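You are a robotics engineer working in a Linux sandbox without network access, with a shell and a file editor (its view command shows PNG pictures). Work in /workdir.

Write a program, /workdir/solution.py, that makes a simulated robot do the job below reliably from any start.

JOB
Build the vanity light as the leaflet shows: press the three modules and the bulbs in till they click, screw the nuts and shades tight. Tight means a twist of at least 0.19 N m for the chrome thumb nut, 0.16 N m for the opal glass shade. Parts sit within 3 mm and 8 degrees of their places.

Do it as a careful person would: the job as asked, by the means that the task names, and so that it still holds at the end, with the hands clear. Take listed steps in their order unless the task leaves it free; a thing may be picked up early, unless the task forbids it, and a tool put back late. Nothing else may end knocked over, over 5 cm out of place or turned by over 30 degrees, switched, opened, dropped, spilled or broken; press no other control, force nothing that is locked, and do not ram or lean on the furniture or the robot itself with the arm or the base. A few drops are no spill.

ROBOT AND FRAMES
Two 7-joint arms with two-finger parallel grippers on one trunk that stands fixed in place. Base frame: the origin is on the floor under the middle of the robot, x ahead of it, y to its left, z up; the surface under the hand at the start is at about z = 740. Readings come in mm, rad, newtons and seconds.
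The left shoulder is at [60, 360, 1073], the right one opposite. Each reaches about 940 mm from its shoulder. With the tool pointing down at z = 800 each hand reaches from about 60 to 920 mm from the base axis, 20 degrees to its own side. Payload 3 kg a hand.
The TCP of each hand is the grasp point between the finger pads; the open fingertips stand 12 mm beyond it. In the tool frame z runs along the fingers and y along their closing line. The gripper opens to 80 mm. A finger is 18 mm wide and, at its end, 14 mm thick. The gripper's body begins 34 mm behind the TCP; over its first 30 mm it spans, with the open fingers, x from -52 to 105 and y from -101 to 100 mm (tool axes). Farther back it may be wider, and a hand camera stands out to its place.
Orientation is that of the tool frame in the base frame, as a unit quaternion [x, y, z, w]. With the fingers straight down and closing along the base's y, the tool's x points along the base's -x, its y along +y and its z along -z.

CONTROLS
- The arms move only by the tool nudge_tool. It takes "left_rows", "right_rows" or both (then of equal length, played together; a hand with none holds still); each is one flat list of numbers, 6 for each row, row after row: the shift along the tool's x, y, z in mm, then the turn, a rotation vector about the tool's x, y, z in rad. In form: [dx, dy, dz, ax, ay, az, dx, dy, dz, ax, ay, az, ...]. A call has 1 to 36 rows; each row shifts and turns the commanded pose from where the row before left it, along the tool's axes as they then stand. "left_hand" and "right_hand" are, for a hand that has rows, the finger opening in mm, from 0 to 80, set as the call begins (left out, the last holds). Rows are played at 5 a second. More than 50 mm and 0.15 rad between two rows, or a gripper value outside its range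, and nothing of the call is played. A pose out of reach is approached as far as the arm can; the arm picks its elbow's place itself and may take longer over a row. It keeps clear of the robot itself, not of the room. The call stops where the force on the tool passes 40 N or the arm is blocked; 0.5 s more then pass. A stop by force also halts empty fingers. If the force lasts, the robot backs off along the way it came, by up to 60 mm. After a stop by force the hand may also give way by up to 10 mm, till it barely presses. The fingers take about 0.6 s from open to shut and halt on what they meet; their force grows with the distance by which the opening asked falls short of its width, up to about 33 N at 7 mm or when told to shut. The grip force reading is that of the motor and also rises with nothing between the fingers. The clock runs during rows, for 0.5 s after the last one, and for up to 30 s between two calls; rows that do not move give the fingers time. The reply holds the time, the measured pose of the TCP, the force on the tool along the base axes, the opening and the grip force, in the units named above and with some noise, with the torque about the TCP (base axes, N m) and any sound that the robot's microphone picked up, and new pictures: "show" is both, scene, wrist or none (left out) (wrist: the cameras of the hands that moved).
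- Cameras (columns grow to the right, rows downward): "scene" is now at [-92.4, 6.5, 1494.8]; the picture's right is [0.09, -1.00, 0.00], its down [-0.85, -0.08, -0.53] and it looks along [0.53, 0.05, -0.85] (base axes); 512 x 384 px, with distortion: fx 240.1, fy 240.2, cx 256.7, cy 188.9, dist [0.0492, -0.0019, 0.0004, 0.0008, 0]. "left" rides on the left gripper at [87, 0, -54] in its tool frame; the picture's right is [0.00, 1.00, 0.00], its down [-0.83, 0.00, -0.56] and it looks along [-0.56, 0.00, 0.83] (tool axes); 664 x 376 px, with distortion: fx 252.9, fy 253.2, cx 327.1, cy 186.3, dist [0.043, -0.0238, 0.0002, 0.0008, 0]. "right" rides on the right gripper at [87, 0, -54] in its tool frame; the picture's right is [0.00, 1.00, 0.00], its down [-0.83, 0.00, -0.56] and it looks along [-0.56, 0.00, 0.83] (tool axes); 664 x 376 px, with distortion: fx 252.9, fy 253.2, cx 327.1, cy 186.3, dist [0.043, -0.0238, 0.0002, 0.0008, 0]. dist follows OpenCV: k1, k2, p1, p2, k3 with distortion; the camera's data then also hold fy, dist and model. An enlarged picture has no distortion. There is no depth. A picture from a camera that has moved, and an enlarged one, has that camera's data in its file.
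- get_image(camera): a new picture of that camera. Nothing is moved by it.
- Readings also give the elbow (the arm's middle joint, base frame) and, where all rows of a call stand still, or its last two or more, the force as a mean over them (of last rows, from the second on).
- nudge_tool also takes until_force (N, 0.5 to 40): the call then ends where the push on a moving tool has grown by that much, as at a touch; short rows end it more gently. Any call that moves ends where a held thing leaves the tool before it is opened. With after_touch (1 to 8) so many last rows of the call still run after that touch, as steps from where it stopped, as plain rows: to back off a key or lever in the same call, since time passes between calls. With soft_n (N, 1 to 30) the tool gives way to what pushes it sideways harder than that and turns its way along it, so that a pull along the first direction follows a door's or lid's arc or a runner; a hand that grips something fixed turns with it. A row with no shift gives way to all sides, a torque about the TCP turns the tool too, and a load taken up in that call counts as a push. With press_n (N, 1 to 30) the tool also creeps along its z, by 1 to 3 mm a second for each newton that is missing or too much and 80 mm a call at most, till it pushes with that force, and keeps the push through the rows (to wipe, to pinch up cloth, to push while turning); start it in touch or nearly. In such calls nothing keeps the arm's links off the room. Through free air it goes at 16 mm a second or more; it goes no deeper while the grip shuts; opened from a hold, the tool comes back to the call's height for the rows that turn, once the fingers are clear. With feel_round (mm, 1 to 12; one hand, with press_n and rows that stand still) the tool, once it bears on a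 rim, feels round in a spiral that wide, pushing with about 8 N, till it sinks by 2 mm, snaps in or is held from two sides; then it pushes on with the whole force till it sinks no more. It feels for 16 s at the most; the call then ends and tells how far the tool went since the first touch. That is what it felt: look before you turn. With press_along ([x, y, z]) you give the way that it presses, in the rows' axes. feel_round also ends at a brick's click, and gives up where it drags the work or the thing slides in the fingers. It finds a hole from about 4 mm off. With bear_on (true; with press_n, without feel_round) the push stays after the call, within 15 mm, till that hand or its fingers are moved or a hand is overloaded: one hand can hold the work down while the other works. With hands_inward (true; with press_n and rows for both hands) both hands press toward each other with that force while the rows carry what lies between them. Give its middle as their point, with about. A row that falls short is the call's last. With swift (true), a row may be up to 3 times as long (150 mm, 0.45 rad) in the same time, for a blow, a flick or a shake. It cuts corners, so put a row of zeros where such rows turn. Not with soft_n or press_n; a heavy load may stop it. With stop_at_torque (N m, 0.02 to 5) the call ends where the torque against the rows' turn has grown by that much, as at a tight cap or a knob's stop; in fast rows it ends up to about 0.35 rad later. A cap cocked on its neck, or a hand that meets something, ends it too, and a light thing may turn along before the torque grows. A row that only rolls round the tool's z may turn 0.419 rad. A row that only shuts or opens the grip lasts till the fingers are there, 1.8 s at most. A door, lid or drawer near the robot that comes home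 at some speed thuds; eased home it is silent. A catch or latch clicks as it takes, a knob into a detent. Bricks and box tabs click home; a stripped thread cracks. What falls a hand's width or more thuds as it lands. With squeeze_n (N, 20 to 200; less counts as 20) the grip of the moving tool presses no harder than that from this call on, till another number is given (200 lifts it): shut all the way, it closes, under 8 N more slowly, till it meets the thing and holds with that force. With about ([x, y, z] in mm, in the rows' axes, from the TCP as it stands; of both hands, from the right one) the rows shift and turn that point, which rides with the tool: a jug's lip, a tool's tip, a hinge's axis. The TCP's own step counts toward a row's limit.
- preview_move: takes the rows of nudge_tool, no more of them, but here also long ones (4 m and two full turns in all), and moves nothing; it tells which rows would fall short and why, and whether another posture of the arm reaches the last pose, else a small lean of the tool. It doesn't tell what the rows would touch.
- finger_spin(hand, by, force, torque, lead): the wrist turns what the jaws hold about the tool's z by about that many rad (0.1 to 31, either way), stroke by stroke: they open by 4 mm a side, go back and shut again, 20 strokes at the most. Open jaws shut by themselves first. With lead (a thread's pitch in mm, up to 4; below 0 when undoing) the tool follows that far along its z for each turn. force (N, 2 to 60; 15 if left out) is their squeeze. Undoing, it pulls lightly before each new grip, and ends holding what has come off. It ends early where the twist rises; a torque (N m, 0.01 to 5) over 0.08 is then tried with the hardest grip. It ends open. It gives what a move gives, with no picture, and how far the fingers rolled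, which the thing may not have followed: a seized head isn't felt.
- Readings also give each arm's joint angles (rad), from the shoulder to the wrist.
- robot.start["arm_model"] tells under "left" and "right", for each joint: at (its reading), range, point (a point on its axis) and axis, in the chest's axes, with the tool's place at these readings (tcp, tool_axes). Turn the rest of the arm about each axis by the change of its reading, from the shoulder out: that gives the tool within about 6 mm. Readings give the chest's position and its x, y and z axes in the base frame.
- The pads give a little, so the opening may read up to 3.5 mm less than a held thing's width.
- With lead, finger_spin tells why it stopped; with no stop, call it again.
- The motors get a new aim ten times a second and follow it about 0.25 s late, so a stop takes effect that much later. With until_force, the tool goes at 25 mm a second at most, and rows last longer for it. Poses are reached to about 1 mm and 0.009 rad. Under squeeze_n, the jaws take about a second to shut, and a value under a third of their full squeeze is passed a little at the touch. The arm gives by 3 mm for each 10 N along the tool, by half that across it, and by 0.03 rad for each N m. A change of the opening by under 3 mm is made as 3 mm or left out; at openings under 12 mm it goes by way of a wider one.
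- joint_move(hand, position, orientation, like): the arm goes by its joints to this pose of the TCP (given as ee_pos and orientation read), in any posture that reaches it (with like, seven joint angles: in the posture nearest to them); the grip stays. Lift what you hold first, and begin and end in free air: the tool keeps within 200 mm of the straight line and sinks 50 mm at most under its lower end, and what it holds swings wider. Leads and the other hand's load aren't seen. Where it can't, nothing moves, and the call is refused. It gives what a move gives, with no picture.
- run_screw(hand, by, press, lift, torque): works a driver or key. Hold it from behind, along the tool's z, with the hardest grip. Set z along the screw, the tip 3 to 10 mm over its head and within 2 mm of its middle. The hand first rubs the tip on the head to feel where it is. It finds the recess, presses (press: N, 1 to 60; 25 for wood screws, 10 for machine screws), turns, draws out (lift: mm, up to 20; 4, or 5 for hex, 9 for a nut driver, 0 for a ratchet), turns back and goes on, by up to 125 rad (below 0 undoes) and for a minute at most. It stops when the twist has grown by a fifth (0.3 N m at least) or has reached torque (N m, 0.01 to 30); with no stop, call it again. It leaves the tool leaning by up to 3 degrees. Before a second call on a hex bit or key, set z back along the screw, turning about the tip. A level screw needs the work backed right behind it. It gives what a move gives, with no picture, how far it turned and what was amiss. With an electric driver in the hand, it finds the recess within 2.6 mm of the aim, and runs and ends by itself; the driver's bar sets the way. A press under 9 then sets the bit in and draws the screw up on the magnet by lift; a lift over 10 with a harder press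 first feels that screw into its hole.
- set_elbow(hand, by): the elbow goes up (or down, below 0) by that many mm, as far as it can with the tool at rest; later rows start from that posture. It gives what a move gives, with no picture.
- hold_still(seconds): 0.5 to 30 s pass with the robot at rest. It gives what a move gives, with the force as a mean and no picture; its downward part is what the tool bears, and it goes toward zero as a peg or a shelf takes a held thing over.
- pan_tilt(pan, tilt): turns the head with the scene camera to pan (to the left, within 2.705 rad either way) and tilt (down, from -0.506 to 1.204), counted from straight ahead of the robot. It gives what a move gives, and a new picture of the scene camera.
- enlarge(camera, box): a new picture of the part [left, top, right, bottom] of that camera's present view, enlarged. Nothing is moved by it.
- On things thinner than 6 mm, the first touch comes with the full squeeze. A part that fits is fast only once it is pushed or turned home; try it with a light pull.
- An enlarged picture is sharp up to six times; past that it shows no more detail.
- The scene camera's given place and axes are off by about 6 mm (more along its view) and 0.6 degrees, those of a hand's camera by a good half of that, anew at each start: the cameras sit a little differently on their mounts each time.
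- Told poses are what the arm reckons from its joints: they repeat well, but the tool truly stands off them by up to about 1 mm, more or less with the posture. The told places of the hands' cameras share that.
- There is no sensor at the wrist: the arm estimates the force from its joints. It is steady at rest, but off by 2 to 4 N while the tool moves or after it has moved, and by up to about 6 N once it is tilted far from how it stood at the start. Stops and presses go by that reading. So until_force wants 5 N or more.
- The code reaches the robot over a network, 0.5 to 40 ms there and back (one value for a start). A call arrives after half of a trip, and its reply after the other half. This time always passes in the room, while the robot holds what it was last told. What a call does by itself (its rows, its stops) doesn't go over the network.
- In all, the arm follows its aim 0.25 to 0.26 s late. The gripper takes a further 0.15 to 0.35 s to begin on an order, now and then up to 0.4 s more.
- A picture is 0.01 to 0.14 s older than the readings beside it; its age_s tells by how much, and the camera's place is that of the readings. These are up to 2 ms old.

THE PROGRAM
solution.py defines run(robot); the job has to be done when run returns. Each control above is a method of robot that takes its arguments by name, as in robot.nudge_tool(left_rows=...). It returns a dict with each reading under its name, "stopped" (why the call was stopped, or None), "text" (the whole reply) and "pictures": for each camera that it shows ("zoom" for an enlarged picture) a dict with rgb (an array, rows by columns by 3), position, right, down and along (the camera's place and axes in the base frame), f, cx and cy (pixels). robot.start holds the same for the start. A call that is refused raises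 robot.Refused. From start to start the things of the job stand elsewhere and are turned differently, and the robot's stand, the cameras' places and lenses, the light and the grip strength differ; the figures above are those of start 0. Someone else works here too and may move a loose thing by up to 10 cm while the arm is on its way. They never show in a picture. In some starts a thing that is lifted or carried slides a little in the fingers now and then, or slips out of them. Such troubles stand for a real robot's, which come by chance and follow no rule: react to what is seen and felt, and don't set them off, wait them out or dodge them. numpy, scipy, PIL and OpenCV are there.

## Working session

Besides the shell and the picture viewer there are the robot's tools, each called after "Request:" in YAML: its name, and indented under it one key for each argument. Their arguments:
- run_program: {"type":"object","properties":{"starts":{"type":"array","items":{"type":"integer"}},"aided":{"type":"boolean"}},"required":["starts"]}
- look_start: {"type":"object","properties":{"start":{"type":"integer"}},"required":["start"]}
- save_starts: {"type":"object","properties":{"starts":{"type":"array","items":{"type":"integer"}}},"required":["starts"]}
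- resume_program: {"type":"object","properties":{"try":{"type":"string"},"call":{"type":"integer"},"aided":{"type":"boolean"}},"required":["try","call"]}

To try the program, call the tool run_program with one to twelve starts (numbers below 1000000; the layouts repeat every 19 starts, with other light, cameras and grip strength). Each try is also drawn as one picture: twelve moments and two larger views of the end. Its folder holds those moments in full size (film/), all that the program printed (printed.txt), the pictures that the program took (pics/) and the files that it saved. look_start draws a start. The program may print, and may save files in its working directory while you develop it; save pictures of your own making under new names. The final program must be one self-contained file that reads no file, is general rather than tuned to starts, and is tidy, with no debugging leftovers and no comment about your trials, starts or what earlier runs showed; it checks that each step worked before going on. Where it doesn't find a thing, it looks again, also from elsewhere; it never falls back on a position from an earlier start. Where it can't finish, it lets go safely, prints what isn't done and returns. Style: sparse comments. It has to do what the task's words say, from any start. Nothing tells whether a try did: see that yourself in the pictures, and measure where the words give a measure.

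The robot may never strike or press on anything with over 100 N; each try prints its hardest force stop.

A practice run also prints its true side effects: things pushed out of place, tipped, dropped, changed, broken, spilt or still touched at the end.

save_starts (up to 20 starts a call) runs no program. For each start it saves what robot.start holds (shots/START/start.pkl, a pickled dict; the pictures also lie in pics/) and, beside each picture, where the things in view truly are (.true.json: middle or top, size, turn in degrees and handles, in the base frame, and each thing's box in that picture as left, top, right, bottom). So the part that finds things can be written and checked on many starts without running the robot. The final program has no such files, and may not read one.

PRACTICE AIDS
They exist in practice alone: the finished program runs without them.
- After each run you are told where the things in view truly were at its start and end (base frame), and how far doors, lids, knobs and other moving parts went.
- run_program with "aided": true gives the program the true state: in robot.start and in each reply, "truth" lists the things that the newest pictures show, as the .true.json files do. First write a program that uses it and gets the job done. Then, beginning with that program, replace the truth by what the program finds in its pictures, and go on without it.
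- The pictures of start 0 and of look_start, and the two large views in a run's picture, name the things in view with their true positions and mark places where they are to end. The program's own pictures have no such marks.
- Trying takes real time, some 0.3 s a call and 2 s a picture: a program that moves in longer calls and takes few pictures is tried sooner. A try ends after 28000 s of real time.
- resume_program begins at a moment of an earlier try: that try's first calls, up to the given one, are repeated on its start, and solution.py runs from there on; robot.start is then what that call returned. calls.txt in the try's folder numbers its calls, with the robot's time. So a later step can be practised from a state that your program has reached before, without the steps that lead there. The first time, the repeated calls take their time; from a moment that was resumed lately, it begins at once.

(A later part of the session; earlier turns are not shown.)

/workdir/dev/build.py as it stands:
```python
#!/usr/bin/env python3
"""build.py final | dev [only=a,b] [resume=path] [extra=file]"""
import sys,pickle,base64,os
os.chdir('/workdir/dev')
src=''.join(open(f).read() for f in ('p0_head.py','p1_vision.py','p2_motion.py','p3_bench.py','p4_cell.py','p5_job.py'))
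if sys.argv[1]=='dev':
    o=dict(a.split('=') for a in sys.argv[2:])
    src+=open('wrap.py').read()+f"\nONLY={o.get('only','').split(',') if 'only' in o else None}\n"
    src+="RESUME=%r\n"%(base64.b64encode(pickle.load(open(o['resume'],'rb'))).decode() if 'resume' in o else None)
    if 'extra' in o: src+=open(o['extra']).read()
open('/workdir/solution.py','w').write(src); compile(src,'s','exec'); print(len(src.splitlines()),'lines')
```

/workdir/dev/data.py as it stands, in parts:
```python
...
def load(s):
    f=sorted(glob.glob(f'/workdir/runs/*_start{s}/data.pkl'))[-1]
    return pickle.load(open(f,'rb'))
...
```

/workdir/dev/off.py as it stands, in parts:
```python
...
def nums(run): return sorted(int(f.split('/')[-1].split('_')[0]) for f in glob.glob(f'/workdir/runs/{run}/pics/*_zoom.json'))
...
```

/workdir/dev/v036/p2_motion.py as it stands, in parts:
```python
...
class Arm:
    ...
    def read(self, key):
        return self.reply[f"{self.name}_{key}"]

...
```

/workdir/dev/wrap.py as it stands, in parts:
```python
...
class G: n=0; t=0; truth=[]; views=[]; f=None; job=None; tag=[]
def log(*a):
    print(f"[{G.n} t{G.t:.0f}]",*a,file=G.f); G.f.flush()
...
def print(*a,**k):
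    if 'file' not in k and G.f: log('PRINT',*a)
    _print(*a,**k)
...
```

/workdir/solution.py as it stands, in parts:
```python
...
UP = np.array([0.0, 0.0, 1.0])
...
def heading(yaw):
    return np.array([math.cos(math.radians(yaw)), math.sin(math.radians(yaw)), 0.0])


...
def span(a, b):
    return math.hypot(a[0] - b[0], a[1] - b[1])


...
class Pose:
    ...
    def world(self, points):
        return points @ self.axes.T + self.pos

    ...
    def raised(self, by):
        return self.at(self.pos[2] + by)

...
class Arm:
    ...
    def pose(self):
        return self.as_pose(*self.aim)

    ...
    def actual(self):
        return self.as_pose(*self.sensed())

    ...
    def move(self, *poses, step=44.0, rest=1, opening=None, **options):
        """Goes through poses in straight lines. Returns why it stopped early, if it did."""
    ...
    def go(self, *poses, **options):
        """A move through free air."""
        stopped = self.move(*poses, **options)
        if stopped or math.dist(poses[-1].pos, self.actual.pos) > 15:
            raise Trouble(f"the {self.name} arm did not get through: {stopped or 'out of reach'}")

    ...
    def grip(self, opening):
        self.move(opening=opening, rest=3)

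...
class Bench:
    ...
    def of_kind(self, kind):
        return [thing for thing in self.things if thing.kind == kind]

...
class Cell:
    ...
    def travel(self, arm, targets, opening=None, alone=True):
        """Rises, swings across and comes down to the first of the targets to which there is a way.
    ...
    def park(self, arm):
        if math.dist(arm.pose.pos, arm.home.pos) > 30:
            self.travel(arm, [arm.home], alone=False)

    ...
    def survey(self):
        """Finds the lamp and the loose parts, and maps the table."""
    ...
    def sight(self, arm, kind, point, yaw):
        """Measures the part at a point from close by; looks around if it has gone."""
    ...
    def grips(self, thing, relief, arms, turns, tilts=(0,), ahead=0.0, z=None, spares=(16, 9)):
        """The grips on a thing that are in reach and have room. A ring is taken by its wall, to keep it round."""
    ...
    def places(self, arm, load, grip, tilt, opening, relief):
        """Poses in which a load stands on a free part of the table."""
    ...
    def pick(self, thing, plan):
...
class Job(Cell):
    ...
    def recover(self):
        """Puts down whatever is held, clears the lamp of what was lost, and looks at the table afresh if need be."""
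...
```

```bash
cd /workdir/runs/039_start87; head -c 600 calls.txt; echo; grep -n "left the tool\|thud\|passed its" calls.txt | cut -c1-250; cat /workdir/dev/seq.py; cat /workdir/dev/off.py | head -60
```

```text
1 1.9 s joint_move
2 2.8 s nudge_tool
3 4.8 s joint_move
4 6.5 s nudge_tool
5 6.5 s enlarge
6 8.8 s joint_move
7 9.8 s nudge_tool
8 9.8 s enlarge
9 11.8 s joint_move
10 12.8 s nudge_tool
11 14.8 s joint_move
12 15.7 s nudge_tool
13 15.7 s enlarge
14 18.0 s joint_move
15 18.9 s nudge_tool
16 19.0 s enlarge
17 20.8 s joint_move
18 21.7 s nudge_tool
19 21.8 s enlarge
20 24.3 s joint_move
21 25.2 s nudge_tool
22 25.3 s enlarge
23 34.6 s joint_move
24 35.5 s nudge_tool
25 35.6 s enlarge
26 36.4 s joint_move
27 37.9 s nudge_tool
28 38.0 s enlarge
29 39.6 s nudge_tool
30 44.3 s joint_move
31 45.8 s n
"""seq.py RUN a b [step] : contact sheet of the zoom pictures in a call range"""
import sys
from off import *
R=sys.argv[1]; a,b=int(sys.argv[2]),int(sys.argv[3])
calls={int(l.split()[0]):l.split()[1] for l in open(f'/workdir/runs/{R}/calls.txt')}
T=[]
for n in nums(R):
    if a<=n<=b:
        j=pic(R,n); im=cv2.resize(j['rgb'][...,::-1],(266,150),interpolation=cv2.INTER_AREA)
        p=np.array(j['position']); al=np.array(j['along']); c=p+al*(748-p[2])/al[2]
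        cv2.putText(im,f"{n} t{calls[n][:-2]} {c[0]:.0f},{c[1]:.0f}",(2,12),0,0.42,(0,255,255),1); T.append(im)
print(len(T)); T=T[:48]
while len(T)%6: T.append(T[0]*0)
cv2.imwrite('/tmp/a.png',np.vstack([np.hstack(T[i:i+6]) for i in range(0,len(T),6)]))
"""offline helpers for final-build runs: from off import *"""
import glob,json,numpy as np,cv2
src=''.join(open('/workdir/dev/'+f).read() for f in ('p0_head.py','p1_vision.py','p2_motion.py','p3_bench.py','p4_cell.py','p5_job.py'))
exec(src)
np.set_printoptions(precision=1,suppress=True,linewidth=200)
def pic(run,n):
    f=f'/workdir/runs/{run}/pics/{n:03d}_zoom'
    j=json.load(open(f+'.json')); j['rgb']=cv2.imread(f+'.png')[...,::-1].copy(); return j
def nums(run): return sorted(int(f.split('/')[-1].split('_')[0]) for f in glob.glob(f'/workdir/runs/{run}/pics/*_zoom.json'))
def view(run,n,green=None): return View(pic(run,n),np.zeros(6),green)
def tiles(run,P,a,b,R=60,S=200,cols=7,most=42,ns=None,out='/tmp/a.png'):
    T=[];P=np.array(P,float)
    for n in ns or nums(run):
        if not ns and not a<=n<=b: continue
        j=pic(run,n); d=P-j['position']; z=d@j['along']
        u,v=d@j['right']/z*j['f']+j['cx'],d@j['down']/z*j['f']+j['cy']; im=j['rgb'][...,::-1].copy()
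        if z>0 and 0<u<im.shape[1] and 0<v<im.shape[0]:
            r=int(R*j['f']/z); t=cv2.resize(cv2.getRectSubPix(im,(2*r,2*r),(u,v)),(S,S),interpolation=cv2.INTER_CUBIC)
            cv2.putText(t,f"{n}",(2,14),0,0.5,(0,255,255),1); T.append(t)
    T=T[:most]
    while len(T)%cols: T.append(T[0]*0)
    im=np.vstack([np.hstack(T[i:i+cols]) for i in range(0,len(T),cols)]); cv2.imwrite(out,im); return im
def tool_pose(j):
    u,_,vt=np.linalg.svd(np.c_[j['right'],j['down'],j['along']]); A=u@vt
    axes=A@CAMERA_AXES.T; u,_,vt=np.linalg.svd(axes); axes=u@vt
    return np.array(j['position'])-axes@CAMERA,axes
def mask_fingers(v,pos,axes,gap,show_load=False):
    inner=gap/2-(0 if show_load else 2)
    finger=np.vstack([block((-11,11),(inner,inner+19),(13.5,-8)),block((-15,15),(inner,inner+34),(-34,))])
    for p in (finger,finger*(1,-1,1)): v.hide(p@axes.T+pos)
import pickle,time
class RB:
    start=pickle.load(open('/workdir/shots/0/start.pkl','rb'))
    class Refused(Exception): pass
def d_pose(p): return p and f"{p.pos} y{wrap(p.yaw):.0f} t{p.tilt:.0f}"
def d_plan(p): return f"{p.arm.name} {d_pose(p.grip)} open {p.opening:.0f} room {p.room} worth {p.worth:.1f} -> {d_pose(p.place)}"
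def wanted(j,k,along=0):
    if k in MODULES: return partial(j.grips,arms=j.arms_for(MODULE_PLACES[k],770),turns=(0,180))
    if k=='cover': return partial(j.grips,arms=j.arms_for(0,776),turns=(0,180))
    if k=='bulb': return partial(j.grips,arms=[j.other(a) for a in j.arms_for(along,835)],turns=(180,),ahead=-8)
    return partial(j.grips,arms=j.arms_for(along,800),turns=ANY_TURN)
def mview(run,n,gap=80,green=None):
    j=pic(run,n); v=View(j,np.zeros(6),green); mask_fingers(v,*tool_pose(j),gap); return v
def rebuild(run,survey,lamp,want,covered=True):
    j=Job(RB); b=j.bench; b.lamp=Thing(FORMS['base'][0],np.array([lamp[0],lamp[1],743.]),lamp[2]); b.covered=covered
    b.wanted={k:want.get(k,0) for k in b.wanted}
    V=[mview(run,n) for n in survey]; b.chart(V); b.list_things(V); b.chart(V); return j
def show_map(b,without=None,centre=None,R=300,out='/tmp/a.png'):
    h=b.relief(without).heights; im=cv2.applyColorMap(np.uint8(np.clip(np.sqrt(h)*15,0,255)),cv2.COLORMAP_JET); im[~b.top&(h==0)]=0
    if centre is not None:
        i,k=cell_index(np.array(centre)); r=int(R/2); im=im[max(i-r,0):i+r,max(k-r,0):k+r]
    im=cv2.resize(im[::-1,::-1],None,fx=2,fy=2,interpolation=cv2.INTER_NEAREST); cv2.imwrite(out,im); return im
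```

View /workdir/runs/039_start87/film.png

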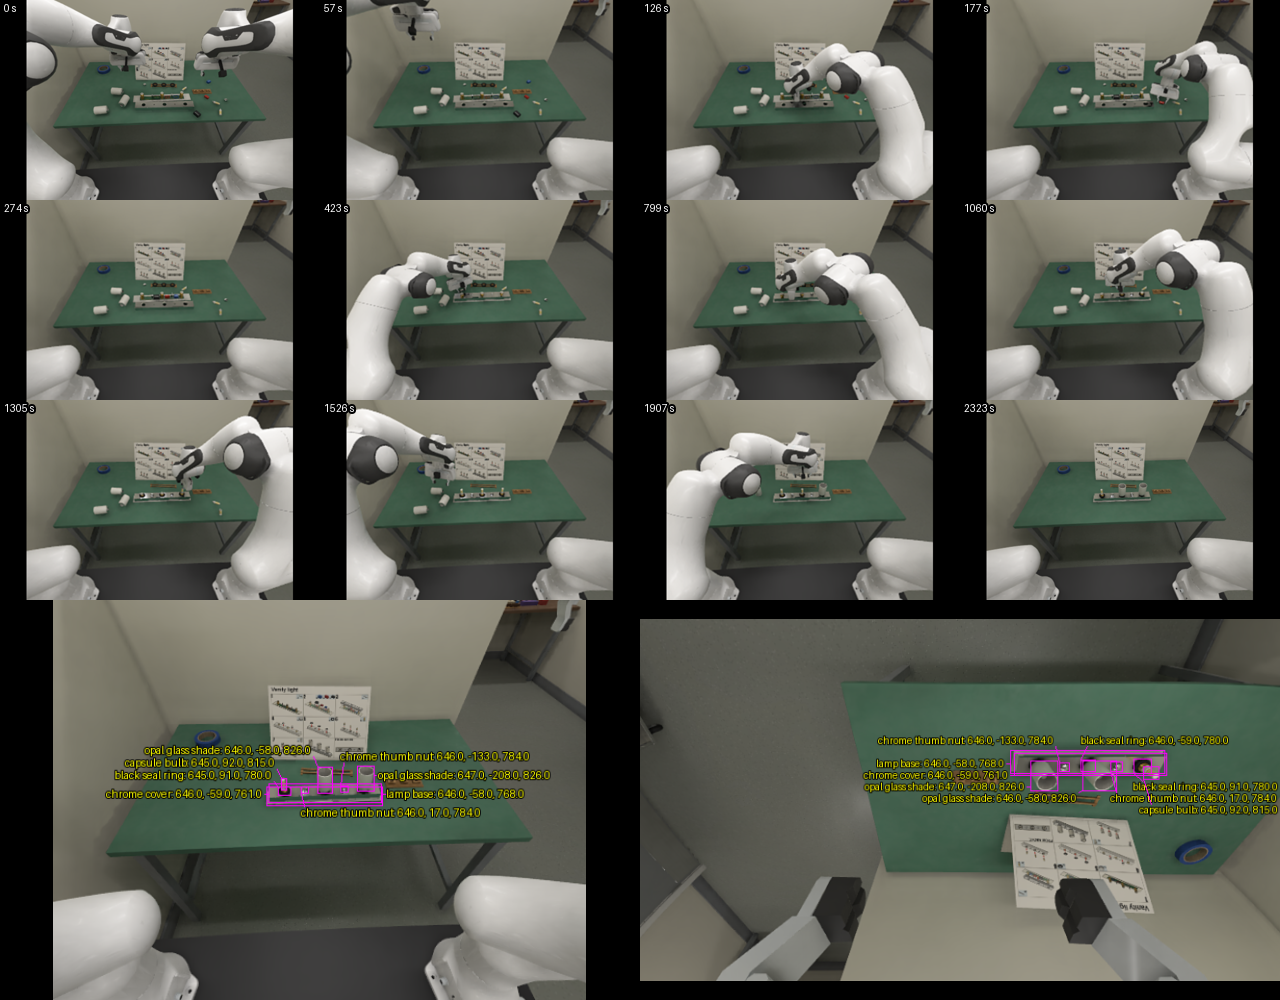

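```bash
cd /workdir/dev; awk '$2>1480 && $2<1640' /workdir/runs/039_start87/calls.txt | awk '{printf "%s:%s:%s ",$1,$2,substr($4,1,1)}'; a=$(awk '$2>1480{print $1; exit}' /workdir/runs/039_start87/calls.txt); python3 seq.py 039_start87 $a $((a+110))
```

```text
747:1481.8:j 748:1482.7:n 749:1483.7:n 750:1485.5:j 751:1487.2:j 752:1488.2:n 753:1489.1:n 754:1490.3:n 755:1491.4:n 756:1493.3:n 757:1496.8:n 758:1497.5:n 759:1498.3:n 760:1499.0:n 761:1499.8:n 762:1500.5:n 763:1501.2:n 764:1502.0:n 765:1502.7:n 766:1503.7:n 767:1506.0:n 768:1507.4:n 769:1508.9:n 770:1511.0:j 771:1512.1:n 772:1512.2:e 773:1513.7:n 774:1516.3:j 775:1518.8:j 776:1520.3:n 777:1520.3:e 778:1520.4:e 779:1526.3:j 780:1527.8:n 781:1527.9:e 782:1530.6:n 783:1532.0:n 784:1533.5:n 785:1534.9:n 786:1536.0:n 787:1537.2:n 788:1538.9:j 789:1540.2:j 790:1542.0:n 791:1545.0:j 792:1548.1:j 793:1549.5:n 794:1549.6:e 795:1551.8:j 796:1552.8:n 797:1557.9:n 798:1559.7:n 799:1561.4:n 800:1563.3:n 801:1564.7:n 802:1565.8:n 803:1567.8:j 804:1568.7:n 805:1568.8:e 806:1571.2:j 807:1572.1:n 808:1577.2:n 809:1579.2:n 810:1580.9:n 811:1582.6:n 812:1584.0:n 813:1585.2:n 814:1587.2:j 815:1588.2:n 816:1588.2:e 817:1591.2:j 818:1592.7:n 819:1597.6:n 820:1599.6:n 821:1601.3:n 822:1603.0:n 823:1604.4:n 824:1605.5:n 825:1608.3:j 826:1609.2:n 827:1609.3:e 828:1612.9:j 829:1616.2:j 830:1617.2:n 831:1622.3:n 832:1624.0:n 833:1625.8:n 834:1627.7:n 835:1629.1:n 836:1630.2:n 837:1633.6:j 838:1636.9:j 839:1638.3:n 840:1638.4:e 10
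```

View /tmp/a.png

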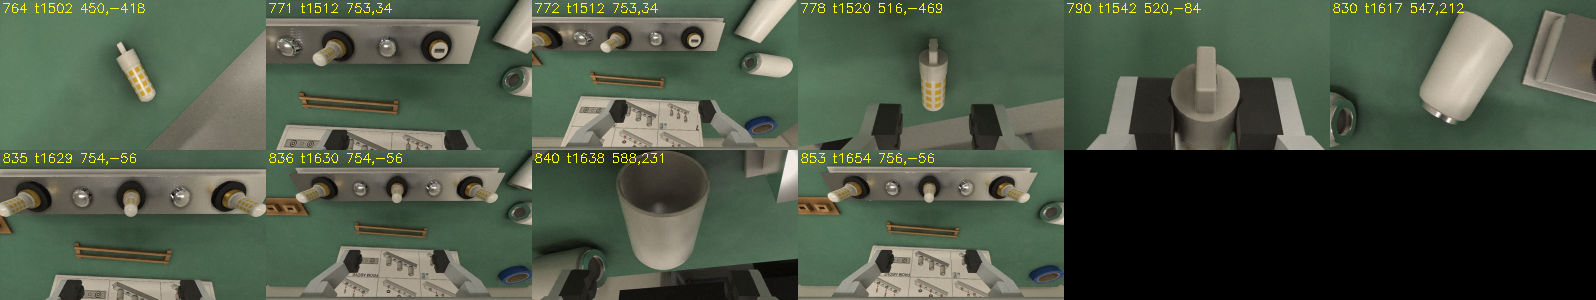

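```bash
cd /workdir/dev; cp /workdir/solution.py /workdir/dev/sol039.py; mkdir -p v039; cp p?_*.py v039/; cp /workdir/solution.py v039/solution.py
cat > x6.py <<'EOF'

def EXTRA(job):
    import random
    rnd=random.Random(int(abs(job.arms[0].actual.pos[0])*10))
    job.survey(); robot=job.arms[0].robot
    cases=[(tilt,h,v) for tilt in (0,45,88) for h,v in ((10,0),(50,0),(50,60),(50,200),(15,60))]
    rnd.shuffle(cases)
    def where():
        r=robot.get_image(camera='scene'); return [np.array(u['centre']) for u in G.truth if u['name'].endswith('shade')]
    for tilt,h,v in cases[:7]:
      try:
        shades=[t for t in job.bench.of_kind('shade') if t.form.rest=='side']
        if not shades: break
        arm=job.arms[0]; s=min(shades,key=lambda t:span(t.pos,(560,330))+100*t.failures)
        s=job.sight(arm,'shade',s.pos,0)
        relief=job.bench.relief(without=s)
        plan=max(job.grips(s,relief,[arm],(0,),(20,10),-22),key=lambda p:p.worth)
        job.pick(s,plan); job.carried=None
        place=next(job.places(arm,arm.load,plan.grip,plan.grip.tilt-tilt,80,job.bench.relief()))
        way=heading(place.yaw+rnd.choice((90,-90,45,-45)))
        if way@(np.array([560,300,0])-place.pos)*1<0: way=-way
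        start=replace(place,pos=place.pos+UP*h-way*v*0.3)
        job.travel(arm,[start.raised(40)]); arm.go(start,step=10)
        mid=arm.actual.world(arm.load.offset); arm.load=None
        arm.move(replace(start,pos=start.pos+way*v*1.0),step=max(v/5,1),opening=80,rest=4)
        arm.move(arm.pose.raised(120)); job.park(arm); robot.hold_still(seconds=8)
        job.survey(); now=where()
        others=[t.pos for t in shades if span(t.pos,s.pos)>30]
        d=sorted(round(span(p,mid)) for p in now if all(span(p,o)>15 for o in others))
        log('PRINT drop',tilt,h,v,'rolled',d,len(now))
      except Exception as e:
        log('PRINT failed',repr(e))
        try: job.recover(); job.survey()
        except Exception: break
    job.steps=lambda:[]
EOF
sed -i 's/^def log(\*a):/def log(*a):/' wrap.py; ./build.py dev extra=x6.py
```

```text
1918 lines
```

Request:
run_program:
  starts: [1,2,3,5,6,10]
  aided: true

```text
start 1: the program ran to its end; ended at 538 s after 293 calls; force stops 0; side effects: none; picture: runs/040_start1/film.png
truly, at the start (base frame, mm): lamp base middle [508.0, -33.0, 768.0], turned -91.0 degrees; chrome cover middle [371.0, -100.0, 755.0], turned -86.0 degrees; black seal ring middle [632.0, 48.0, 753.0], turned -88.0 degrees; black seal ring middle [634.0, -26.0, 753.0], turned -88.0 degrees; black seal ring middle [637.0, -100.0, 753.0], turned -88.0 degrees; black dimmer module middle [712.0, -383.0, 750.0], turned -91.0 degrees; red fuse carrier middle [622.0, -403.0, 748.0], turned 118.0 degrees; blue terminal block middle [470.0, -288.0, 749.0], turned -52.0 degrees; chrome thumb nut middle [349.0, -529.0, 748.0], turned 56.0 degrees; chrome thumb nut middle [447.0, 246.0, 748.0], turned 70.0 degrees; capsule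 bulb middle [600.0, -305.0, 751.0], turned -34.0 degrees; capsule bulb middle [513.0, -521.0, 748.0], turned -114.0 degrees; capsule bulb middle [440.0, -134.0, 748.0], turned -41.0 degrees; opal glass shade middle [404.0, 345.0, 767.0], turned 53.0 degrees; opal glass shade middle [616.0, 163.0, 767.0], turned -64.0 degrees; opal glass shade middle [612.0, 293.0, 767.0], turned 163.0 degrees
truly, at the end (base frame, mm): lamp base middle [508.0, -33.0, 768.0], turned -91.0 degrees; chrome cover middle [371.0, -100.0, 755.0], turned -86.0 degrees; black seal ring middle [632.0, 48.0, 753.0], turned -88.0 degrees; black seal ring middle [634.0, -26.0, 753.0], turned -88.0 degrees; black seal ring middle [637.0, -100.0, 753.0], turned -88.0 degrees; black dimmer module middle [712.0, -383.0, 750.0], turned -91.0 degrees; red fuse carrier middle [622.0, -403.0, 748.0], turned 118.0 degrees; blue terminal block middle [470.0, -288.0, 749.0], turned -52.0 degrees; chrome thumb nut middle [349.0, -529.0, 748.0], turned 56.0 degrees; chrome thumb nut middle [447.0, 246.0, 748.0], turned 70.0 degrees; capsule bulb middle [600.0, -305.0, 751.0], turned -34.0 degrees; capsule bulb middle [513.0, -521.0, 748.0], turned -114.0 degrees; capsule bulb middle [440.0, -134.0, 748.0], turned -41.0 degrees; opal glass shade middle [404.0, 345.0, 767.0], turned 53.0 degrees; opal glass shade middle [616.0, 163.0, 767.0], turned -64.0 degrees; opal glass shade middle [505.0, 259.0, 767.0], turned 100.0 degrees
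the vanity light is built

start 2: the program ran to its end; ended at 615 s after 341 calls; force stops 0; side effects: none; picture: runs/040_start2/film.png
truly, at the start (base frame, mm): lamp base middle [656.0, 48.0, 768.0], turned -95.0 degrees; chrome cover middle [534.0, 77.0, 755.0], turned -95.0 degrees; black seal ring middle [760.0, 122.0, 753.0], turned -86.0 degrees; black seal ring middle [765.0, 48.0, 753.0], turned -86.0 degrees; black seal ring middle [770.0, -26.0, 753.0], turned -86.0 degrees; black dimmer module middle [523.0, -197.0, 750.0], turned -179.0 degrees; red fuse carrier middle [496.0, -361.0, 748.0], turned -51.0 degrees; blue terminal block middle [817.0, -277.0, 749.0], turned -111.0 degrees; chrome thumb nut middle [793.0, -168.0, 748.0], turned 68.0 degrees; chrome thumb nut middle [590.0, 355.0, 748.0], turned 157.0 degrees; capsule bulb middle [439.0, -125.0, 748.0], turned -107.0 degrees; capsule bulb middle [588.0, -251.0, 748.0], turned -96.0 degrees; capsule bulb middle [444.0, -180.0, 748.0], turned 54.0 degrees; opal glass shade middle [688.0, 354.0, 767.0], turned -12.0 degrees; opal glass shade middle [507.0, 380.0, 767.0], turned 153.0 degrees; opal glass shade middle [845.0, 381.0, 767.0], turned -19.0 degrees
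truly, at the end (base frame, mm): lamp base middle [656.0, 48.0, 768.0], turned -95.0 degrees; chrome cover middle [534.0, 77.0, 755.0], turned -95.0 degrees; black seal ring middle [760.0, 122.0, 753.0], turned -86.0 degrees; black seal ring middle [765.0, 48.0, 753.0], turned -86.0 degrees; black seal ring middle [770.0, -26.0, 753.0], turned -86.0 degrees; black dimmer module middle [523.0, -197.0, 750.0], turned -179.0 degrees; red fuse carrier middle [496.0, -361.0, 748.0], turned -51.0 degrees; blue terminal block middle [817.0, -277.0, 749.0], turned -111.0 degrees; chrome thumb nut middle [793.0, -168.0, 748.0], turned 68.0 degrees; chrome thumb nut middle [590.0, 355.0, 748.0], turned 157.0 degrees; capsule bulb middle [439.0, -125.0, 748.0], turned -107.0 degrees; capsule bulb middle [588.0, -251.0, 748.0], turned -96.0 degrees; capsule bulb middle [444.0, -180.0, 748.0], turned 54.0 degrees; opal glass shade middle [649.0, 419.0, 782.0], turned -166.0 degrees; opal glass shade middle [444.0, 476.0, 767.0], turned 121.0 degrees; opal glass shade middle [834.0, 409.0, 767.0], turned -22.0 degrees
the vanity light is built

start 3: the program ran to its end; ended at 567 s after 314 calls; force stops 0; side effects: none; picture: runs/040_start3/film.png
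truly, at the start (base frame, mm): lamp base middle [543.0, 9.0, 768.0], turned -95.0 degrees; chrome cover middle [402.0, -12.0, 755.0], turned -89.0 degrees; black seal ring middle [667.0, 99.0, 753.0], turned -99.0 degrees; black seal ring middle [656.0, 26.0, 753.0], turned -99.0 degrees; black seal ring middle [644.0, -47.0, 753.0], turned -99.0 degrees; black dimmer module middle [673.0, -440.0, 750.0], turned 110.0 degrees; red fuse carrier middle [394.0, -425.0, 748.0], turned 124.0 degrees; blue terminal block middle [517.0, -409.0, 749.0], turned -91.0 degrees; chrome thumb nut middle [672.0, -311.0, 748.0], turned 158.0 degrees; chrome thumb nut middle [685.0, 335.0, 748.0], turned -175.0 degrees; capsule bulb middle [664.0, -223.0, 748.0], turned 14.0 degrees; capsule bulb middle [629.0, -149.0, 748.0], turned -70.0 degrees; capsule bulb middle [515.0, -264.0, 748.0], turned -164.0 degrees; opal glass shade middle [619.0, 433.0, 767.0], turned -169.0 degrees; opal glass shade middle [567.0, 318.0, 767.0], turned 0.0 degrees; opal glass shade middle [772.0, 274.0, 767.0], turned 78.0 degrees
truly, at the end (base frame, mm): lamp base middle [543.0, 9.0, 768.0], turned -95.0 degrees; chrome cover middle [402.0, -12.0, 755.0], turned -89.0 degrees; black seal ring middle [667.0, 99.0, 753.0], turned -99.0 degrees; black seal ring middle [656.0, 26.0, 753.0], turned -99.0 degrees; black seal ring middle [644.0, -47.0, 753.0], turned -99.0 degrees; black dimmer module middle [673.0, -440.0, 750.0], turned 110.0 degrees; red fuse carrier middle [394.0, -425.0, 748.0], turned 124.0 degrees; blue terminal block middle [517.0, -409.0, 749.0], turned -91.0 degrees; chrome thumb nut middle [672.0, -311.0, 748.0], turned 158.0 degrees; chrome thumb nut middle [686.0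, 332.0, 748.0], turned -175.0 degrees; capsule bulb middle [664.0, -223.0, 748.0], turned 14.0 degrees; capsule bulb middle [629.0, -149.0, 748.0], turned -70.0 degrees; capsule bulb middle [515.0, -264.0, 748.0], turned -164.0 degrees; opal glass shade middle [647.0, 406.0, 767.0], turned -32.0 degrees; opal glass shade middle [567.0, 318.0, 767.0], turned 0.0 degrees; opal glass shade middle [772.0, 274.0, 767.0], turned 78.0 degrees
the vanity light is built

start 5: the program ran to its end; ended at 648 s after 352 calls; force stops 0; side effects: none; picture: runs/040_start5/film.png
truly, at the start (base frame, mm): lamp base middle [528.0, 10.0, 768.0], turned -92.0 degrees; chrome cover middle [440.0, 0.0, 755.0], turned -90.0 degrees; black seal ring middle [702.0, 87.0, 753.0], turned -92.0 degrees; black seal ring middle [699.0, 13.0, 753.0], turned -92.0 degrees; black seal ring middle [697.0, -61.0, 753.0], turned -92.0 degrees; black dimmer module middle [447.0, -349.0, 750.0], turned -111.0 degrees; red fuse carrier middle [383.0, -132.0, 748.0], turned 95.0 degrees; blue terminal block middle [641.0, -144.0, 749.0], turned 83.0 degrees; chrome thumb nut middle [513.0, -363.0, 748.0], turned -149.0 degrees; chrome thumb nut middle [383.0, -5.0, 748.0], turned -179.0 degrees; capsule bulb middle [532.0, -414.0, 748.0], turned 0.0 degrees; capsule bulb middle [673.0, -377.0, 748.0], turned 122.0 degrees; capsule bulb middle [667.0, -227.0, 748.0], turned 26.0 degrees; opal glass shade middle [401.0, 328.0, 767.0], turned -84.0 degrees; opal glass shade middle [652.0, 206.0, 767.0], turned -164.0 degrees; opal glass shade middle [580.0, 422.0, 767.0], turned 36.0 degrees
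truly, at the end (base frame, mm): lamp base middle [528.0, 10.0, 768.0], turned -92.0 degrees; chrome cover middle [440.0, 0.0, 755.0], turned -90.0 degrees; black seal ring middle [702.0, 87.0, 753.0], turned -92.0 degrees; black seal ring middle [699.0, 13.0, 753.0], turned -92.0 degrees; black seal ring middle [697.0, -61.0, 753.0], turned -92.0 degrees; black dimmer module middle [447.0, -349.0, 750.0], turned -111.0 degrees; red fuse carrier middle [383.0, -132.0, 748.0], turned 95.0 degrees; blue terminal block middle [641.0, -144.0, 749.0], turned 83.0 degrees; chrome thumb nut middle [513.0, -363.0, 748.0], turned -149.0 degrees; chrome thumb nut middle [383.0, -5.0, 748.0], turned -179.0 degrees; capsule bulb middle [532.0, -414.0, 748.0], turned 0.0 degrees; capsule bulb middle [673.0, -377.0, 748.0], turned 122.0 degrees; capsule bulb middle [667.0, -227.0, 748.0], turned 26.0 degrees; opal glass shade middle [444.0, 274.0, 767.0], turned 43.0 degrees; opal glass shade middle [706.0, 235.0, 767.0], turned 109.0 degrees; opal glass shade middle [507.0, 478.0, 767.0], turned -169.0 degrees
the vanity light is built

start 6: the program ran to its end; ended at 555 s after 304 calls; force stops 0; side effects: none; picture: runs/040_start6/film.png
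truly, at the start (base frame, mm): lamp base middle [525.0, -45.0, 768.0], turned -90.0 degrees; chrome cover middle [374.0, -81.0, 755.0], turned -88.0 degrees; black seal ring middle [609.0, -11.0, 753.0], turned -91.0 degrees; black seal ring middle [607.0, -85.0, 753.0], turned -91.0 degrees; black seal ring middle [605.0, -159.0, 753.0], turned -91.0 degrees; black dimmer module middle [429.0, -398.0, 750.0], turned -16.0 degrees; red fuse carrier middle [632.0, -406.0, 748.0], turned 55.0 degrees; blue terminal block middle [439.0, -326.0, 749.0], turned 37.0 degrees; chrome thumb nut middle [559.0, -524.0, 748.0], turned -62.0 degrees; chrome thumb nut middle [309.0, 42.0, 748.0], turned -100.0 degrees; capsule bulb middle [492.0, -352.0, 748.0], turned -85.0 degrees; capsule bulb middle [458.0, -163.0, 748.0], turned -92.0 degrees; capsule bulb middle [347.0, -452.0, 748.0], turned 66.0 degrees; opal glass shade middle [686.0, 211.0, 767.0], turned -46.0 degrees; opal glass shade middle [713.0, 311.0, 767.0], turned 178.0 degrees; opal glass shade middle [533.0, 369.0, 767.0], turned 38.0 degrees
truly, at the end (base frame, mm): lamp base middle [525.0, -45.0, 768.0], turned -90.0 degrees; chrome cover middle [374.0, -81.0, 755.0], turned -88.0 degrees; black seal ring middle [609.0, -11.0, 753.0], turned -91.0 degrees; black seal ring middle [607.0, -85.0, 753.0], turned -91.0 degrees; black seal ring middle [605.0, -159.0, 753.0], turned -91.0 degrees; black dimmer module middle [429.0, -398.0, 750.0], turned -16.0 degrees; red fuse carrier middle [632.0, -406.0, 748.0], turned 55.0 degrees; blue terminal block middle [439.0, -326.0, 749.0], turned 37.0 degrees; chrome thumb nut middle [559.0, -524.0, 748.0], turned -62.0 degrees; chrome thumb nut middle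 [309.0, 42.0, 748.0], turned -100.0 degrees; capsule bulb middle [492.0, -352.0, 748.0], turned -85.0 degrees; capsule bulb middle [458.0, -163.0, 748.0], turned -92.0 degrees; capsule bulb middle [347.0, -452.0, 748.0], turned 66.0 degrees; opal glass shade middle [603.0, 120.0, 767.0], turned 47.0 degrees; opal glass shade middle [728.0, 291.0, 767.0], turned 17.0 degrees; opal glass shade middle [526.0, 374.0, 782.0], turned 39.0 degrees
the vanity light is built

start 10: the program ran to its end; ended at 537 s after 294 calls; force stops 0; side effects: none; picture: runs/040_start10/film.png
truly, at the start (base frame, mm): lamp base middle [670.0, -51.0, 768.0], turned -92.0 degrees; chrome cover middle [547.0, -83.0, 755.0], turned 98.0 degrees; black seal ring middle [776.0, 42.0, 753.0], turned -96.0 degrees; black seal ring middle [767.0, -32.0, 753.0], turned -96.0 degrees; black seal ring middle [759.0, -105.0, 753.0], turned -96.0 degrees; black dimmer module middle [522.0, -370.0, 750.0], turned -178.0 degrees; red fuse carrier middle [760.0, -215.0, 748.0], turned -62.0 degrees; blue terminal block middle [460.0, -290.0, 749.0], turned -88.0 degrees; chrome thumb nut middle [456.0, -169.0, 748.0], turned -58.0 degrees; chrome thumb nut middle [774.0, 259.0, 748.0], turned 24.0 degrees; capsule bulb middle [624.0, -368.0, 748.0], turned -127.0 degrees; capsule bulb middle [845.0, -368.0, 748.0], turned 165.0 degrees; capsule bulb middle [494.0, -430.0, 748.0], turned 17.0 degrees; opal glass shade middle [660.0, 382.0, 767.0], turned -15.0 degrees; opal glass shade middle [527.0, 221.0, 767.0], turned -126.0 degrees; opal glass shade middle [579.0, 420.0, 767.0], turned 177.0 degrees
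truly, at the end (base frame, mm): lamp base middle [670.0, -51.0, 768.0], turned -92.0 degrees; chrome cover middle [547.0, -83.0, 755.0], turned 98.0 degrees; black seal ring middle [776.0, 42.0, 753.0], turned -96.0 degrees; black seal ring middle [767.0, -32.0, 753.0], turned -96.0 degrees; black seal ring middle [759.0, -105.0, 753.0], turned -96.0 degrees; black dimmer module middle [522.0, -370.0, 750.0], turned -178.0 degrees; red fuse carrier middle [760.0, -215.0, 748.0], turned -62.0 degrees; blue terminal block middle [460.0, -290.0, 749.0], turned -88.0 degrees; chrome thumb nut middle [456.0, -169.0, 748.0], turned -58.0 degrees; chrome thumb nut middle [774.0, 259.0, 748.0], turned 24.0 degrees; capsule bulb middle [624.0, -368.0, 748.0], turned -127.0 degrees; capsule bulb middle [845.0, -368.0, 748.0], turned 165.0 degrees; capsule bulb middle [494.0, -430.0, 748.0], turned 17.0 degrees; opal glass shade middle [548.0, 339.0, 767.0], turned -96.0 degrees; opal glass shade middle [527.0, 181.0, 767.0], turned 150.0 degrees; opal glass shade middle [583.0, 474.0, 767.0], turned 87.0 degrees
the vanity light is built
```

```bash
cd /workdir/dev; grep -h "PRINT" /workdir/runs/040_start*/log.txt | grep -v built | sed 's/.*PRINT //' | sort -k2,2n -k3,3n -k4,4n | cut -c1-100
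```

```text
failed ValueError('max() iterable argument is empty')
failed ValueError('max() iterable argument is empty')
failed ValueError('max() iterable argument is empty')
failed ValueError('max() iterable argument is empty')
failed ValueError('max() iterable argument is empty')
failed ValueError('max() iterable argument is empty')
failed ValueError('max() iterable argument is empty')
failed ValueError('max() iterable argument is empty')
failed ValueError('max() iterable argument is empty')
failed ValueError('max() iterable argument is empty')
failed ValueError('max() iterable argument is empty')
failed ValueError('max() iterable argument is empty')
failed ValueError('max() iterable argument is empty')
failed ValueError('max() iterable argument is empty')
failed ValueError('max() iterable argument is empty')
failed ValueError('max() iterable argument is empty')
failed ValueError('max() iterable argument is empty')
failed ValueError('max() iterable argument is empty')
drop 0 15 60 rolled [33, 192] 3
drop 0 15 60 rolled [62, 125] 3
drop 0 50 0 rolled [0] 3
drop 0 50 60 rolled [18] 3
drop 0 50 60 rolled [47] 3
drop 0 50 200 rolled [58] 3
drop 45 15 60 rolled [31, 211] 3
drop 45 50 0 rolled [34, 136] 3
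drop 45 50 0 rolled [35, 134] 3
drop 45 50 0 rolled [35] 3
drop 45 50 0 rolled [42, 178, 289] 3
drop 45 50 60 rolled [52] 3
drop 45 50 60 rolled [73, 130] 3
drop 45 50 200 rolled [104, 255] 3
drop 45 50 200 rolled [36, 236, 247] 3
drop 88 10 0 rolled [7] 3
drop 88 15 60 rolled [46, 161] 3
drop 88 50 0 rolled [102, 175] 3
drop 88 50 0 rolled [57] 3
drop 88 50 60 rolled [22, 191] 3
drop 88 50 60 rolled [48, 211] 3
drop 88 50 200 rolled [126] 3
drop 88 50 200 rolled [52] 3
drop 88 50 200 rolled [93, 180, 345] 3
```

```bash
cd /workdir/dev; cat > t28.py <<'EOF'
import re,glob,numpy as np
R=[]
for f in glob.glob('/workdir/runs/038_start*/log.txt'):
    last={}; tprev=0; 
    calls=[l.split() for l in open(f.replace('log.txt','calls.txt'))]
    T=[float(c[1]) for c in calls if c[3] in('joint_move','nudge_tool','finger_spin','hold_still')]
    k=-1
    for l in open(f):
        m=re.match(r'\[(\d+) t(\d+)\]   \. ([lr]) (\w+) \[(.*?)\] F .*? g ([\d.]+) ([\d.]+) q \[(.*?)\]',l)
        if not m: continue
        k+=1
        h=m[3]; p=np.array(eval(m[5])); q=np.array(m[8].split(),float); g=float(m[7])
        if m[4]=='joint_' and h in last and prev_n==int(m[1])-1 and k>0:
            R.append((T[k]-T[k-1],np.linalg.norm(p-last[h][0]),np.abs(q-last[h][1]).max(),np.abs(q-last[h][1])[:4].max(),g>15 and float(m[6])>3,prevj))
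        last[h]=p,q; prev_n=int(m[1]); prevj=m[4]=='joint_'
R=np.array(R,float); print(len(R))
A=R[R[:,5]>0]
for lo,hi in ((0,.15),(.15,.35),(.35,.55),(.55,.75),(.75,1),(1,1.3),(1.3,2),(2,4)):
    s=A[(A[:,2]>=lo)&(A[:,2]<hi)]
    if len(s): print('dq',lo,hi,len(s),'T',np.percentile(s[:,0],[5,50,95]).round(2),'dist',np.percentile(s[:,1],[5,50,95]).round())
for lo,hi in ((0,30),(30,60),(60,100),(100,150),(150,250),(250,400),(400,900)):
    s=R[(R[:,1]>=lo)&(R[:,1]<hi)]
    if len(s): print('dist',lo,hi,len(s),'T',np.percentile(s[:,0],[0,5,50,95]).round(2),'loaded',int(s[:,4].sum()))
EOF
python3 t28.py
```

```text
1585
dq 0 0.15 5 T [0.82 0.9  0.9 ] dist [29. 31. 38.]
dq 0.15 0.35 10 T [1.04 1.2  1.36] dist [64. 91. 99.]
dq 0.35 0.55 10 T [1.3  1.4  1.65] dist [ 93. 148. 336.]
dq 0.55 0.75 187 T [1.5 1.8 2.5] dist [ 33. 231. 468.]
dq 0.75 1 170 T [1.7 1.9 2.2] dist [ 30. 174. 522.]
dq 1 1.3 160 T [2.  2.2 2.7] dist [ 25. 256. 364.]
dq 1.3 2 48 T [2.5 2.7 3.2] dist [ 25. 208. 370.]
dq 2 4 10 T [3.45 3.6  4.62] dist [125. 258. 296.]
dist 0 30 97 T [0.7 0.7 1.8 4.7] loaded 44
dist 30 60 113 T [0.8  0.96 1.9  2.5 ] loaded 82
dist 60 100 188 T [0.9 1.1 1.9 4.2] loaded 107
dist 100 150 113 T [1.   1.3  1.9  2.94] loaded 69
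dist 150 250 257 T [1.   1.4  1.9  3.12] loaded 92
dist 250 400 548 T [1.3 1.6 2.1 3.1] loaded 83
dist 400 900 269 T [1.6 1.8 2.3 2.9] loaded 8
```

```bash
cd /workdir/dev; python3 - <<'EOF'
from off import *
import glob
for R in sorted(glob.glob('/workdir/runs/039_start*')):
    R=R.split('/')[-1]
    c=[l.split() for l in open(f'/workdir/runs/{R}/calls.txt')]
    E=[(int(x[0]),x[1]) for x in c if x[3]=='enlarge']; N=nums(R); off=0; out=[]
    for (k,t),n in zip(E,N):
        if n-k!=off: out.append(f"{k}(t{t},pic{n}):+{n-k-off}"); off=n-k
    print(R,len(E),len(N),' '.join(out)[:600])
EOF
```

```text
039_start78 98 98 5(t5.9,pic6):+1 13(t14.8,pic15):+1 16(t17.9,pic19):+1 22(t24.0,pic26):+1 25(t34.3,pic30):+1 32(t44.4,pic38):+1 42(t56.4,pic50):+2 49(t66.5,pic58):+1 59(t95.5,pic70):+2 63(t100.1,pic75):+1 68(t105.6,pic81):+1 95(t140.5,pic112):+4 99(t145.1,pic117):+1 104(t151.4,pic123):+1 124(t180.8,pic146):+3 132(t190.5,pic155):+1 157(t224.1,pic183):+3 165(t236.6,pic192):+1 196(t284.0,pic226):+3 204(t295.9,pic235):+1 225(t325.6,pic257):+1 233(t334.6,pic266):+1 276(t576.7,pic314):+5 287(t598.1,pic326):+1 351(t889.1,pic394):+4 359(t896.9,pic403):+1 420(t982.6,pic465):+1 428(t994.9,pic474):+1 481(t1069.3,pic528):
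039_start79 111 111 5(t5.8,pic6):+1 13(t14.9,pic15):+1 16(t18.1,pic19):+1 22(t24.2,pic26):+1 25(t34.1,pic30):+1 32(t44.3,pic38):+1 42(t56.1,pic50):+2 49(t66.3,pic58):+1 59(t96.3,pic70):+2 64(t103.4,pic76):+1 69(t109.8,pic82):+1 95(t149.9,pic113):+5 99(t154.3,pic118):+1 103(t160.5,pic123):+1 122(t189.2,pic145):+3 130(t201.2,pic154):+1 153(t241.4,pic180):+3 161(t251.3,pic189):+1 187(t287.4,pic217):+2 195(t298.3,pic226):+1 219(t328.2,pic251):+1 222(t335.0,pic255):+1 252(t381.1,pic287):+2 261(t393.1,pic297):+1 295(t606.2,pic334):+3 300(t614.0,pic340):+1 338(t861.0,pic381):+3 375(t913.7,pic419):+1 408(t959.0,pic453):+
039_start80 143 143 5(t5.4,pic6):+1 13(t14.4,pic15):+1 16(t17.5,pic19):+1 22(t23.5,pic26):+1 25(t33.4,pic30):+1 32(t43.5,pic38):+1 42(t55.7,pic50):+2 49(t65.8,pic58):+1 60(t97.1,pic71):+2 64(t104.0,pic76):+1 68(t109.0,pic81):+1 93(t143.3,pic111):+5 101(t155.0,pic120):+1 106(t163.3,pic126):+1 123(t189.6,pic146):+3 155(t230.2,pic181):+3 164(t243.8,pic191):+1 178(t264.7,pic206):+1 182(t270.1,pic211):+1 215(t320.8,pic247):+3 246(t367.2,pic280):+2 250(t373.0,pic285):+1 287(t577.0,pic326):+4 337(t797.7,pic379):+3 370(t842.7,pic413):+1 403(t889.0,pic447):+1 420(t909.6,pic465):+1 449(t949.3,pic495):+1 505(t1025.5,pic552)
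039_start81 103 103 5(t5.7,pic6):+1 13(t15.0,pic15):+1 16(t18.2,pic19):+1 19(t22.4,pic23):+1 25(t35.8,pic30):+1 32(t46.1,pic38):+1 42(t58.2,pic50):+2 49(t68.5,pic58):+1 59(t98.2,pic70):+2 63(t102.6,pic75):+1 70(t110.6,pic83):+1 77(t118.2,pic91):+1 81(t123.6,pic96):+1 109(t161.7,pic128):+4 113(t169.3,pic133):+1 117(t176.7,pic138):+1 140(t210.7,pic164):+3 148(t221.9,pic173):+1 173(t264.0,pic201):+3 201(t306.2,pic232):+3 238(t360.4,pic272):+3 268(t405.8,pic304):+2 319(t626.4,pic360):+5 361(t865.3,pic405):+3 394(t914.3,pic439):+1 429(t964.3,pic475):+1 462(t1012.6,pic509):+1 474(t1030.2,pic522):+1 528(t1107.0,pic577):
039_start82 103 103 5(t5.9,pic6):+1 13(t15.0,pic15):+1 16(t18.2,pic19):+1 19(t22.4,pic23):+1 25(t35.7,pic30):+1 32(t45.9,pic38):+1 42(t58.0,pic50):+2 49(t68.2,pic58):+1 59(t96.7,pic70):+2 67(t105.3,pic79):+1 93(t140.7,pic110):+5 98(t147.5,pic116):+1 102(t154.1,pic121):+1 121(t181.4,pic142):+2 125(t186.7,pic147):+1 129(t192.5,pic152):+1 135(t203.4,pic159):+1 154(t235.5,pic180):+2 160(t244.8,pic187):+1 184(t281.1,pic213):+2 188(t286.1,pic218):+1 220(t333.4,pic253):+3 252(t380.1,pic287):+2 295(t627.9,pic335):+5 300(t634.2,pic341):+1 341(t864.8,pic385):+3 374(t909.3,pic419):+1 411(t961.0,pic457):+1 444(t1005.4,pic491
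039_start83 109 109 5(t6.0,pic6):+1 13(t15.2,pic15):+1 16(t18.4,pic19):+1 22(t24.6,pic26):+1 25(t34.4,pic30):+1 32(t44.6,pic38):+1 43(t57.2,pic51):+2 50(t67.4,pic59):+1 60(t96.9,pic71):+2 64(t103.5,pic76):+1 85(t134.2,pic101):+4 89(t139.9,pic106):+1 119(t184.7,pic140):+4 123(t191.0,pic145):+1 130(t202.1,pic153):+1 138(t212.5,pic162):+1 157(t242.2,pic183):+2 165(t250.0,pic192):+1 192(t287.1,pic221):+2 200(t296.3,pic230):+1 228(t340.5,pic260):+2 231(t346.6,pic264):+1 260(t386.9,pic295):+2 272(t406.6,pic308):+1 314(t620.7,pic354):+4 318(t627.1,pic359):+1 364(t865.0,pic408):+3 372(t874.0,pic417):+1 401(t918.5,pic447)
039_start85 128 128 5(t5.6,pic6):+1 13(t14.7,pic15):+1 16(t17.9,pic19):+1 22(t24.0,pic26):+1 25(t34.4,pic30):+1 32(t44.6,pic38):+1 42(t56.4,pic50):+2 49(t66.6,pic58):+1 59(t96.8,pic70):+2 63(t103.1,pic75):+1 67(t108.0,pic80):+1 96(t146.0,pic114):+5 105(t157.8,pic124):+1 110(t163.5,pic130):+1 129(t190.4,pic151):+2 133(t194.7,pic156):+1 141(t205.5,pic165):+1 159(t234.4,pic185):+2 167(t244.7,pic194):+1 179(t261.6,pic207):+1 187(t272.3,pic216):+1 205(t301.7,pic235):+1 209(t306.4,pic240):+1 231(t338.4,pic264):+2 261(t381.3,pic296):+2 295(t427.4,pic332):+2 333(t490.2,pic372):+2 336(t497.1,pic376):+1 365(t536.8,pic406):
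039_start86 108 108 5(t5.4,pic6):+1 13(t14.5,pic15):+1 16(t17.7,pic19):+1 22(t23.7,pic26):+1 25(t34.0,pic30):+1 32(t44.2,pic38):+1 43(t57.9,pic51):+2 46(t60.2,pic55):+1 50(t68.0,pic60):+1 60(t98.3,pic72):+2 64(t102.8,pic77):+1 93(t141.4,pic111):+5 97(t147.5,pic116):+1 105(t156.4,pic125):+1 123(t184.3,pic146):+3 157(t229.2,pic183):+3 161(t234.6,pic188):+1 184(t271.1,pic213):+2 187(t274.6,pic217):+1 220(t323.4,pic253):+3 248(t364.6,pic283):+2 337(t713.1,pic380):+8 383(t955.9,pic429):+3 416(t1002.4,pic463):+1 452(t1052.5,pic500):+1 487(t1101.7,pic536):+1 514(t1141.4,pic564):+1 575(t1229.1,pic626):+1 603(t1271.4,pic6
039_start87 197 197 5(t6.5,pic6):+1 13(t15.7,pic15):+1 16(t19.0,pic19):+1 22(t25.3,pic26):+1 25(t35.6,pic30):+1 32(t45.9,pic38):+1 43(t60.7,pic51):+2 46(t63.1,pic55):+1 50(t71.0,pic60):+1 60(t99.0,pic72):+2 64(t103.6,pic77):+1 93(t141.4,pic111):+5 97(t149.2,pic116):+1 105(t160.7,pic125):+1 121(t185.2,pic143):+2 125(t190.6,pic148):+1 153(t229.9,pic179):+3 157(t235.7,pic184):+1 179(t267.3,pic208):+2 187(t279.2,pic217):+1 193(t290.5,pic224):+1 202(t304.9,pic234):+1 216(t322.3,pic249):+1 223(t342.9,pic257):+1 255(t390.1,pic291):+2 263(t400.7,pic300):+1 281(t433.2,pic319):+1 330(t705.5,pic374):+6 334(t712.2,pic379):+1
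039_start88 106 106 5(t6.0,pic6):+1 13(t15.1,pic15):+1 16(t18.3,pic19):+1 22(t24.3,pic26):+1 25(t34.4,pic30):+1 32(t44.6,pic38):+1 42(t56.5,pic50):+2 49(t66.7,pic58):+1 59(t96.2,pic70):+2 63(t101.3,pic75):+1 67(t106.1,pic80):+1 84(t131.6,pic100):+3 88(t136.5,pic105):+1 116(t180.9,pic137):+4 124(t190.6,pic146):+1 128(t197.8,pic151):+1 143(t220.7,pic168):+2 177(t264.4,pic205):+3 185(t276.0,pic214):+1 210(t311.0,pic241):+2 241(t356.3,pic274):+2 245(t361.7,pic279):+1 284(t576.7,pic323):+5 326(t792.9,pic368):+3 362(t843.0,pic405):+1 370(t852.8,pic414):+1 403(t898.8,pic448):+1 429(t951.7,pic475):+1 465(t1000.3,pic512):
039_start89 111 111 5(t5.6,pic6):+1 13(t14.6,pic15):+1 16(t17.7,pic19):+1 22(t23.7,pic26):+1 25(t33.3,pic30):+1 32(t43.3,pic38):+1 42(t55.0,pic50):+2 49(t65.1,pic58):+1 59(t94.7,pic70):+2 63(t99.7,pic75):+1 68(t105.2,pic81):+1 85(t132.5,pic102):+4 93(t141.7,pic111):+1 121(t181.3,pic143):+4 125(t188.3,pic148):+1 135(t203.3,pic159):+1 150(t228.3,pic176):+2 155(t235.4,pic182):+1 187(t278.4,pic217):+3 222(t324.7,pic255):+3 251(t364.7,pic286):+2 295(t607.0,pic335):+5 303(t614.4,pic344):+1 334(t847.3,pic378):+3 370(t896.4,pic415):+1 403(t942.0,pic449):+1 437(t990.9,pic484):+1 459(t1022.3,pic507):+1 498(t1076.1,pic547):
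039_start90 109 109 5(t5.9,pic6):+1 13(t15.1,pic15):+1 16(t18.4,pic19):+1 19(t22.6,pic23):+1 25(t36.1,pic30):+1 32(t46.4,pic38):+1 42(t58.5,pic50):+2 49(t68.7,pic58):+1 56(t94.0,pic66):+1 60(t98.4,pic71):+1 67(t106.3,pic79):+1 74(t114.6,pic87):+1 104(t157.7,pic122):+5 108(t162.5,pic127):+1 116(t175.8,pic136):+1 131(t199.1,pic153):+2 135(t204.3,pic158):+1 168(t259.5,pic194):+3 172(t264.8,pic199):+1 205(t316.4,pic235):+3 220(t338.9,pic251):+1 228(t348.8,pic260):+1 245(t380.9,pic278):+1 276(t426.8,pic311):+2 320(t637.4,pic359):+4 324(t642.6,pic364):+1 379(t895.2,pic423):+4 415(t946.9,pic460):+1 448(t991.5,pic494):+1
```

```bash
cd /workdir/dev; python3 - <<'EOF'
s=open('seq.py').read()
s=s.replace("calls={int(l.split()[0]):l.split()[1] for l in open(f'/workdir/runs/{R}/calls.txt')}","E=[l.split() for l in open(f'/workdir/runs/{R}/calls.txt') if 'enlarge' in l]; calls={n:(int(e[0]),float(e[1])) for n,e in zip(nums(R),E)}")
s=s.replace("if a<=n<=b:","if a<=calls[n][1]<=b:").replace("{n} t{calls[n][:-2]}","p{n} c{calls[n][0]} t{calls[n][1]:.0f}").replace('"""seq.py RUN a b [step] : contact sheet of the zoom pictures in a call range"""','"""seq.py RUN t0 t1 : contact sheet of the zoom pictures in a time range"""')
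open('seq.py','w').write(s)
EOF
python3 seq.py 039_start87 940 1260
```

```text
33
```

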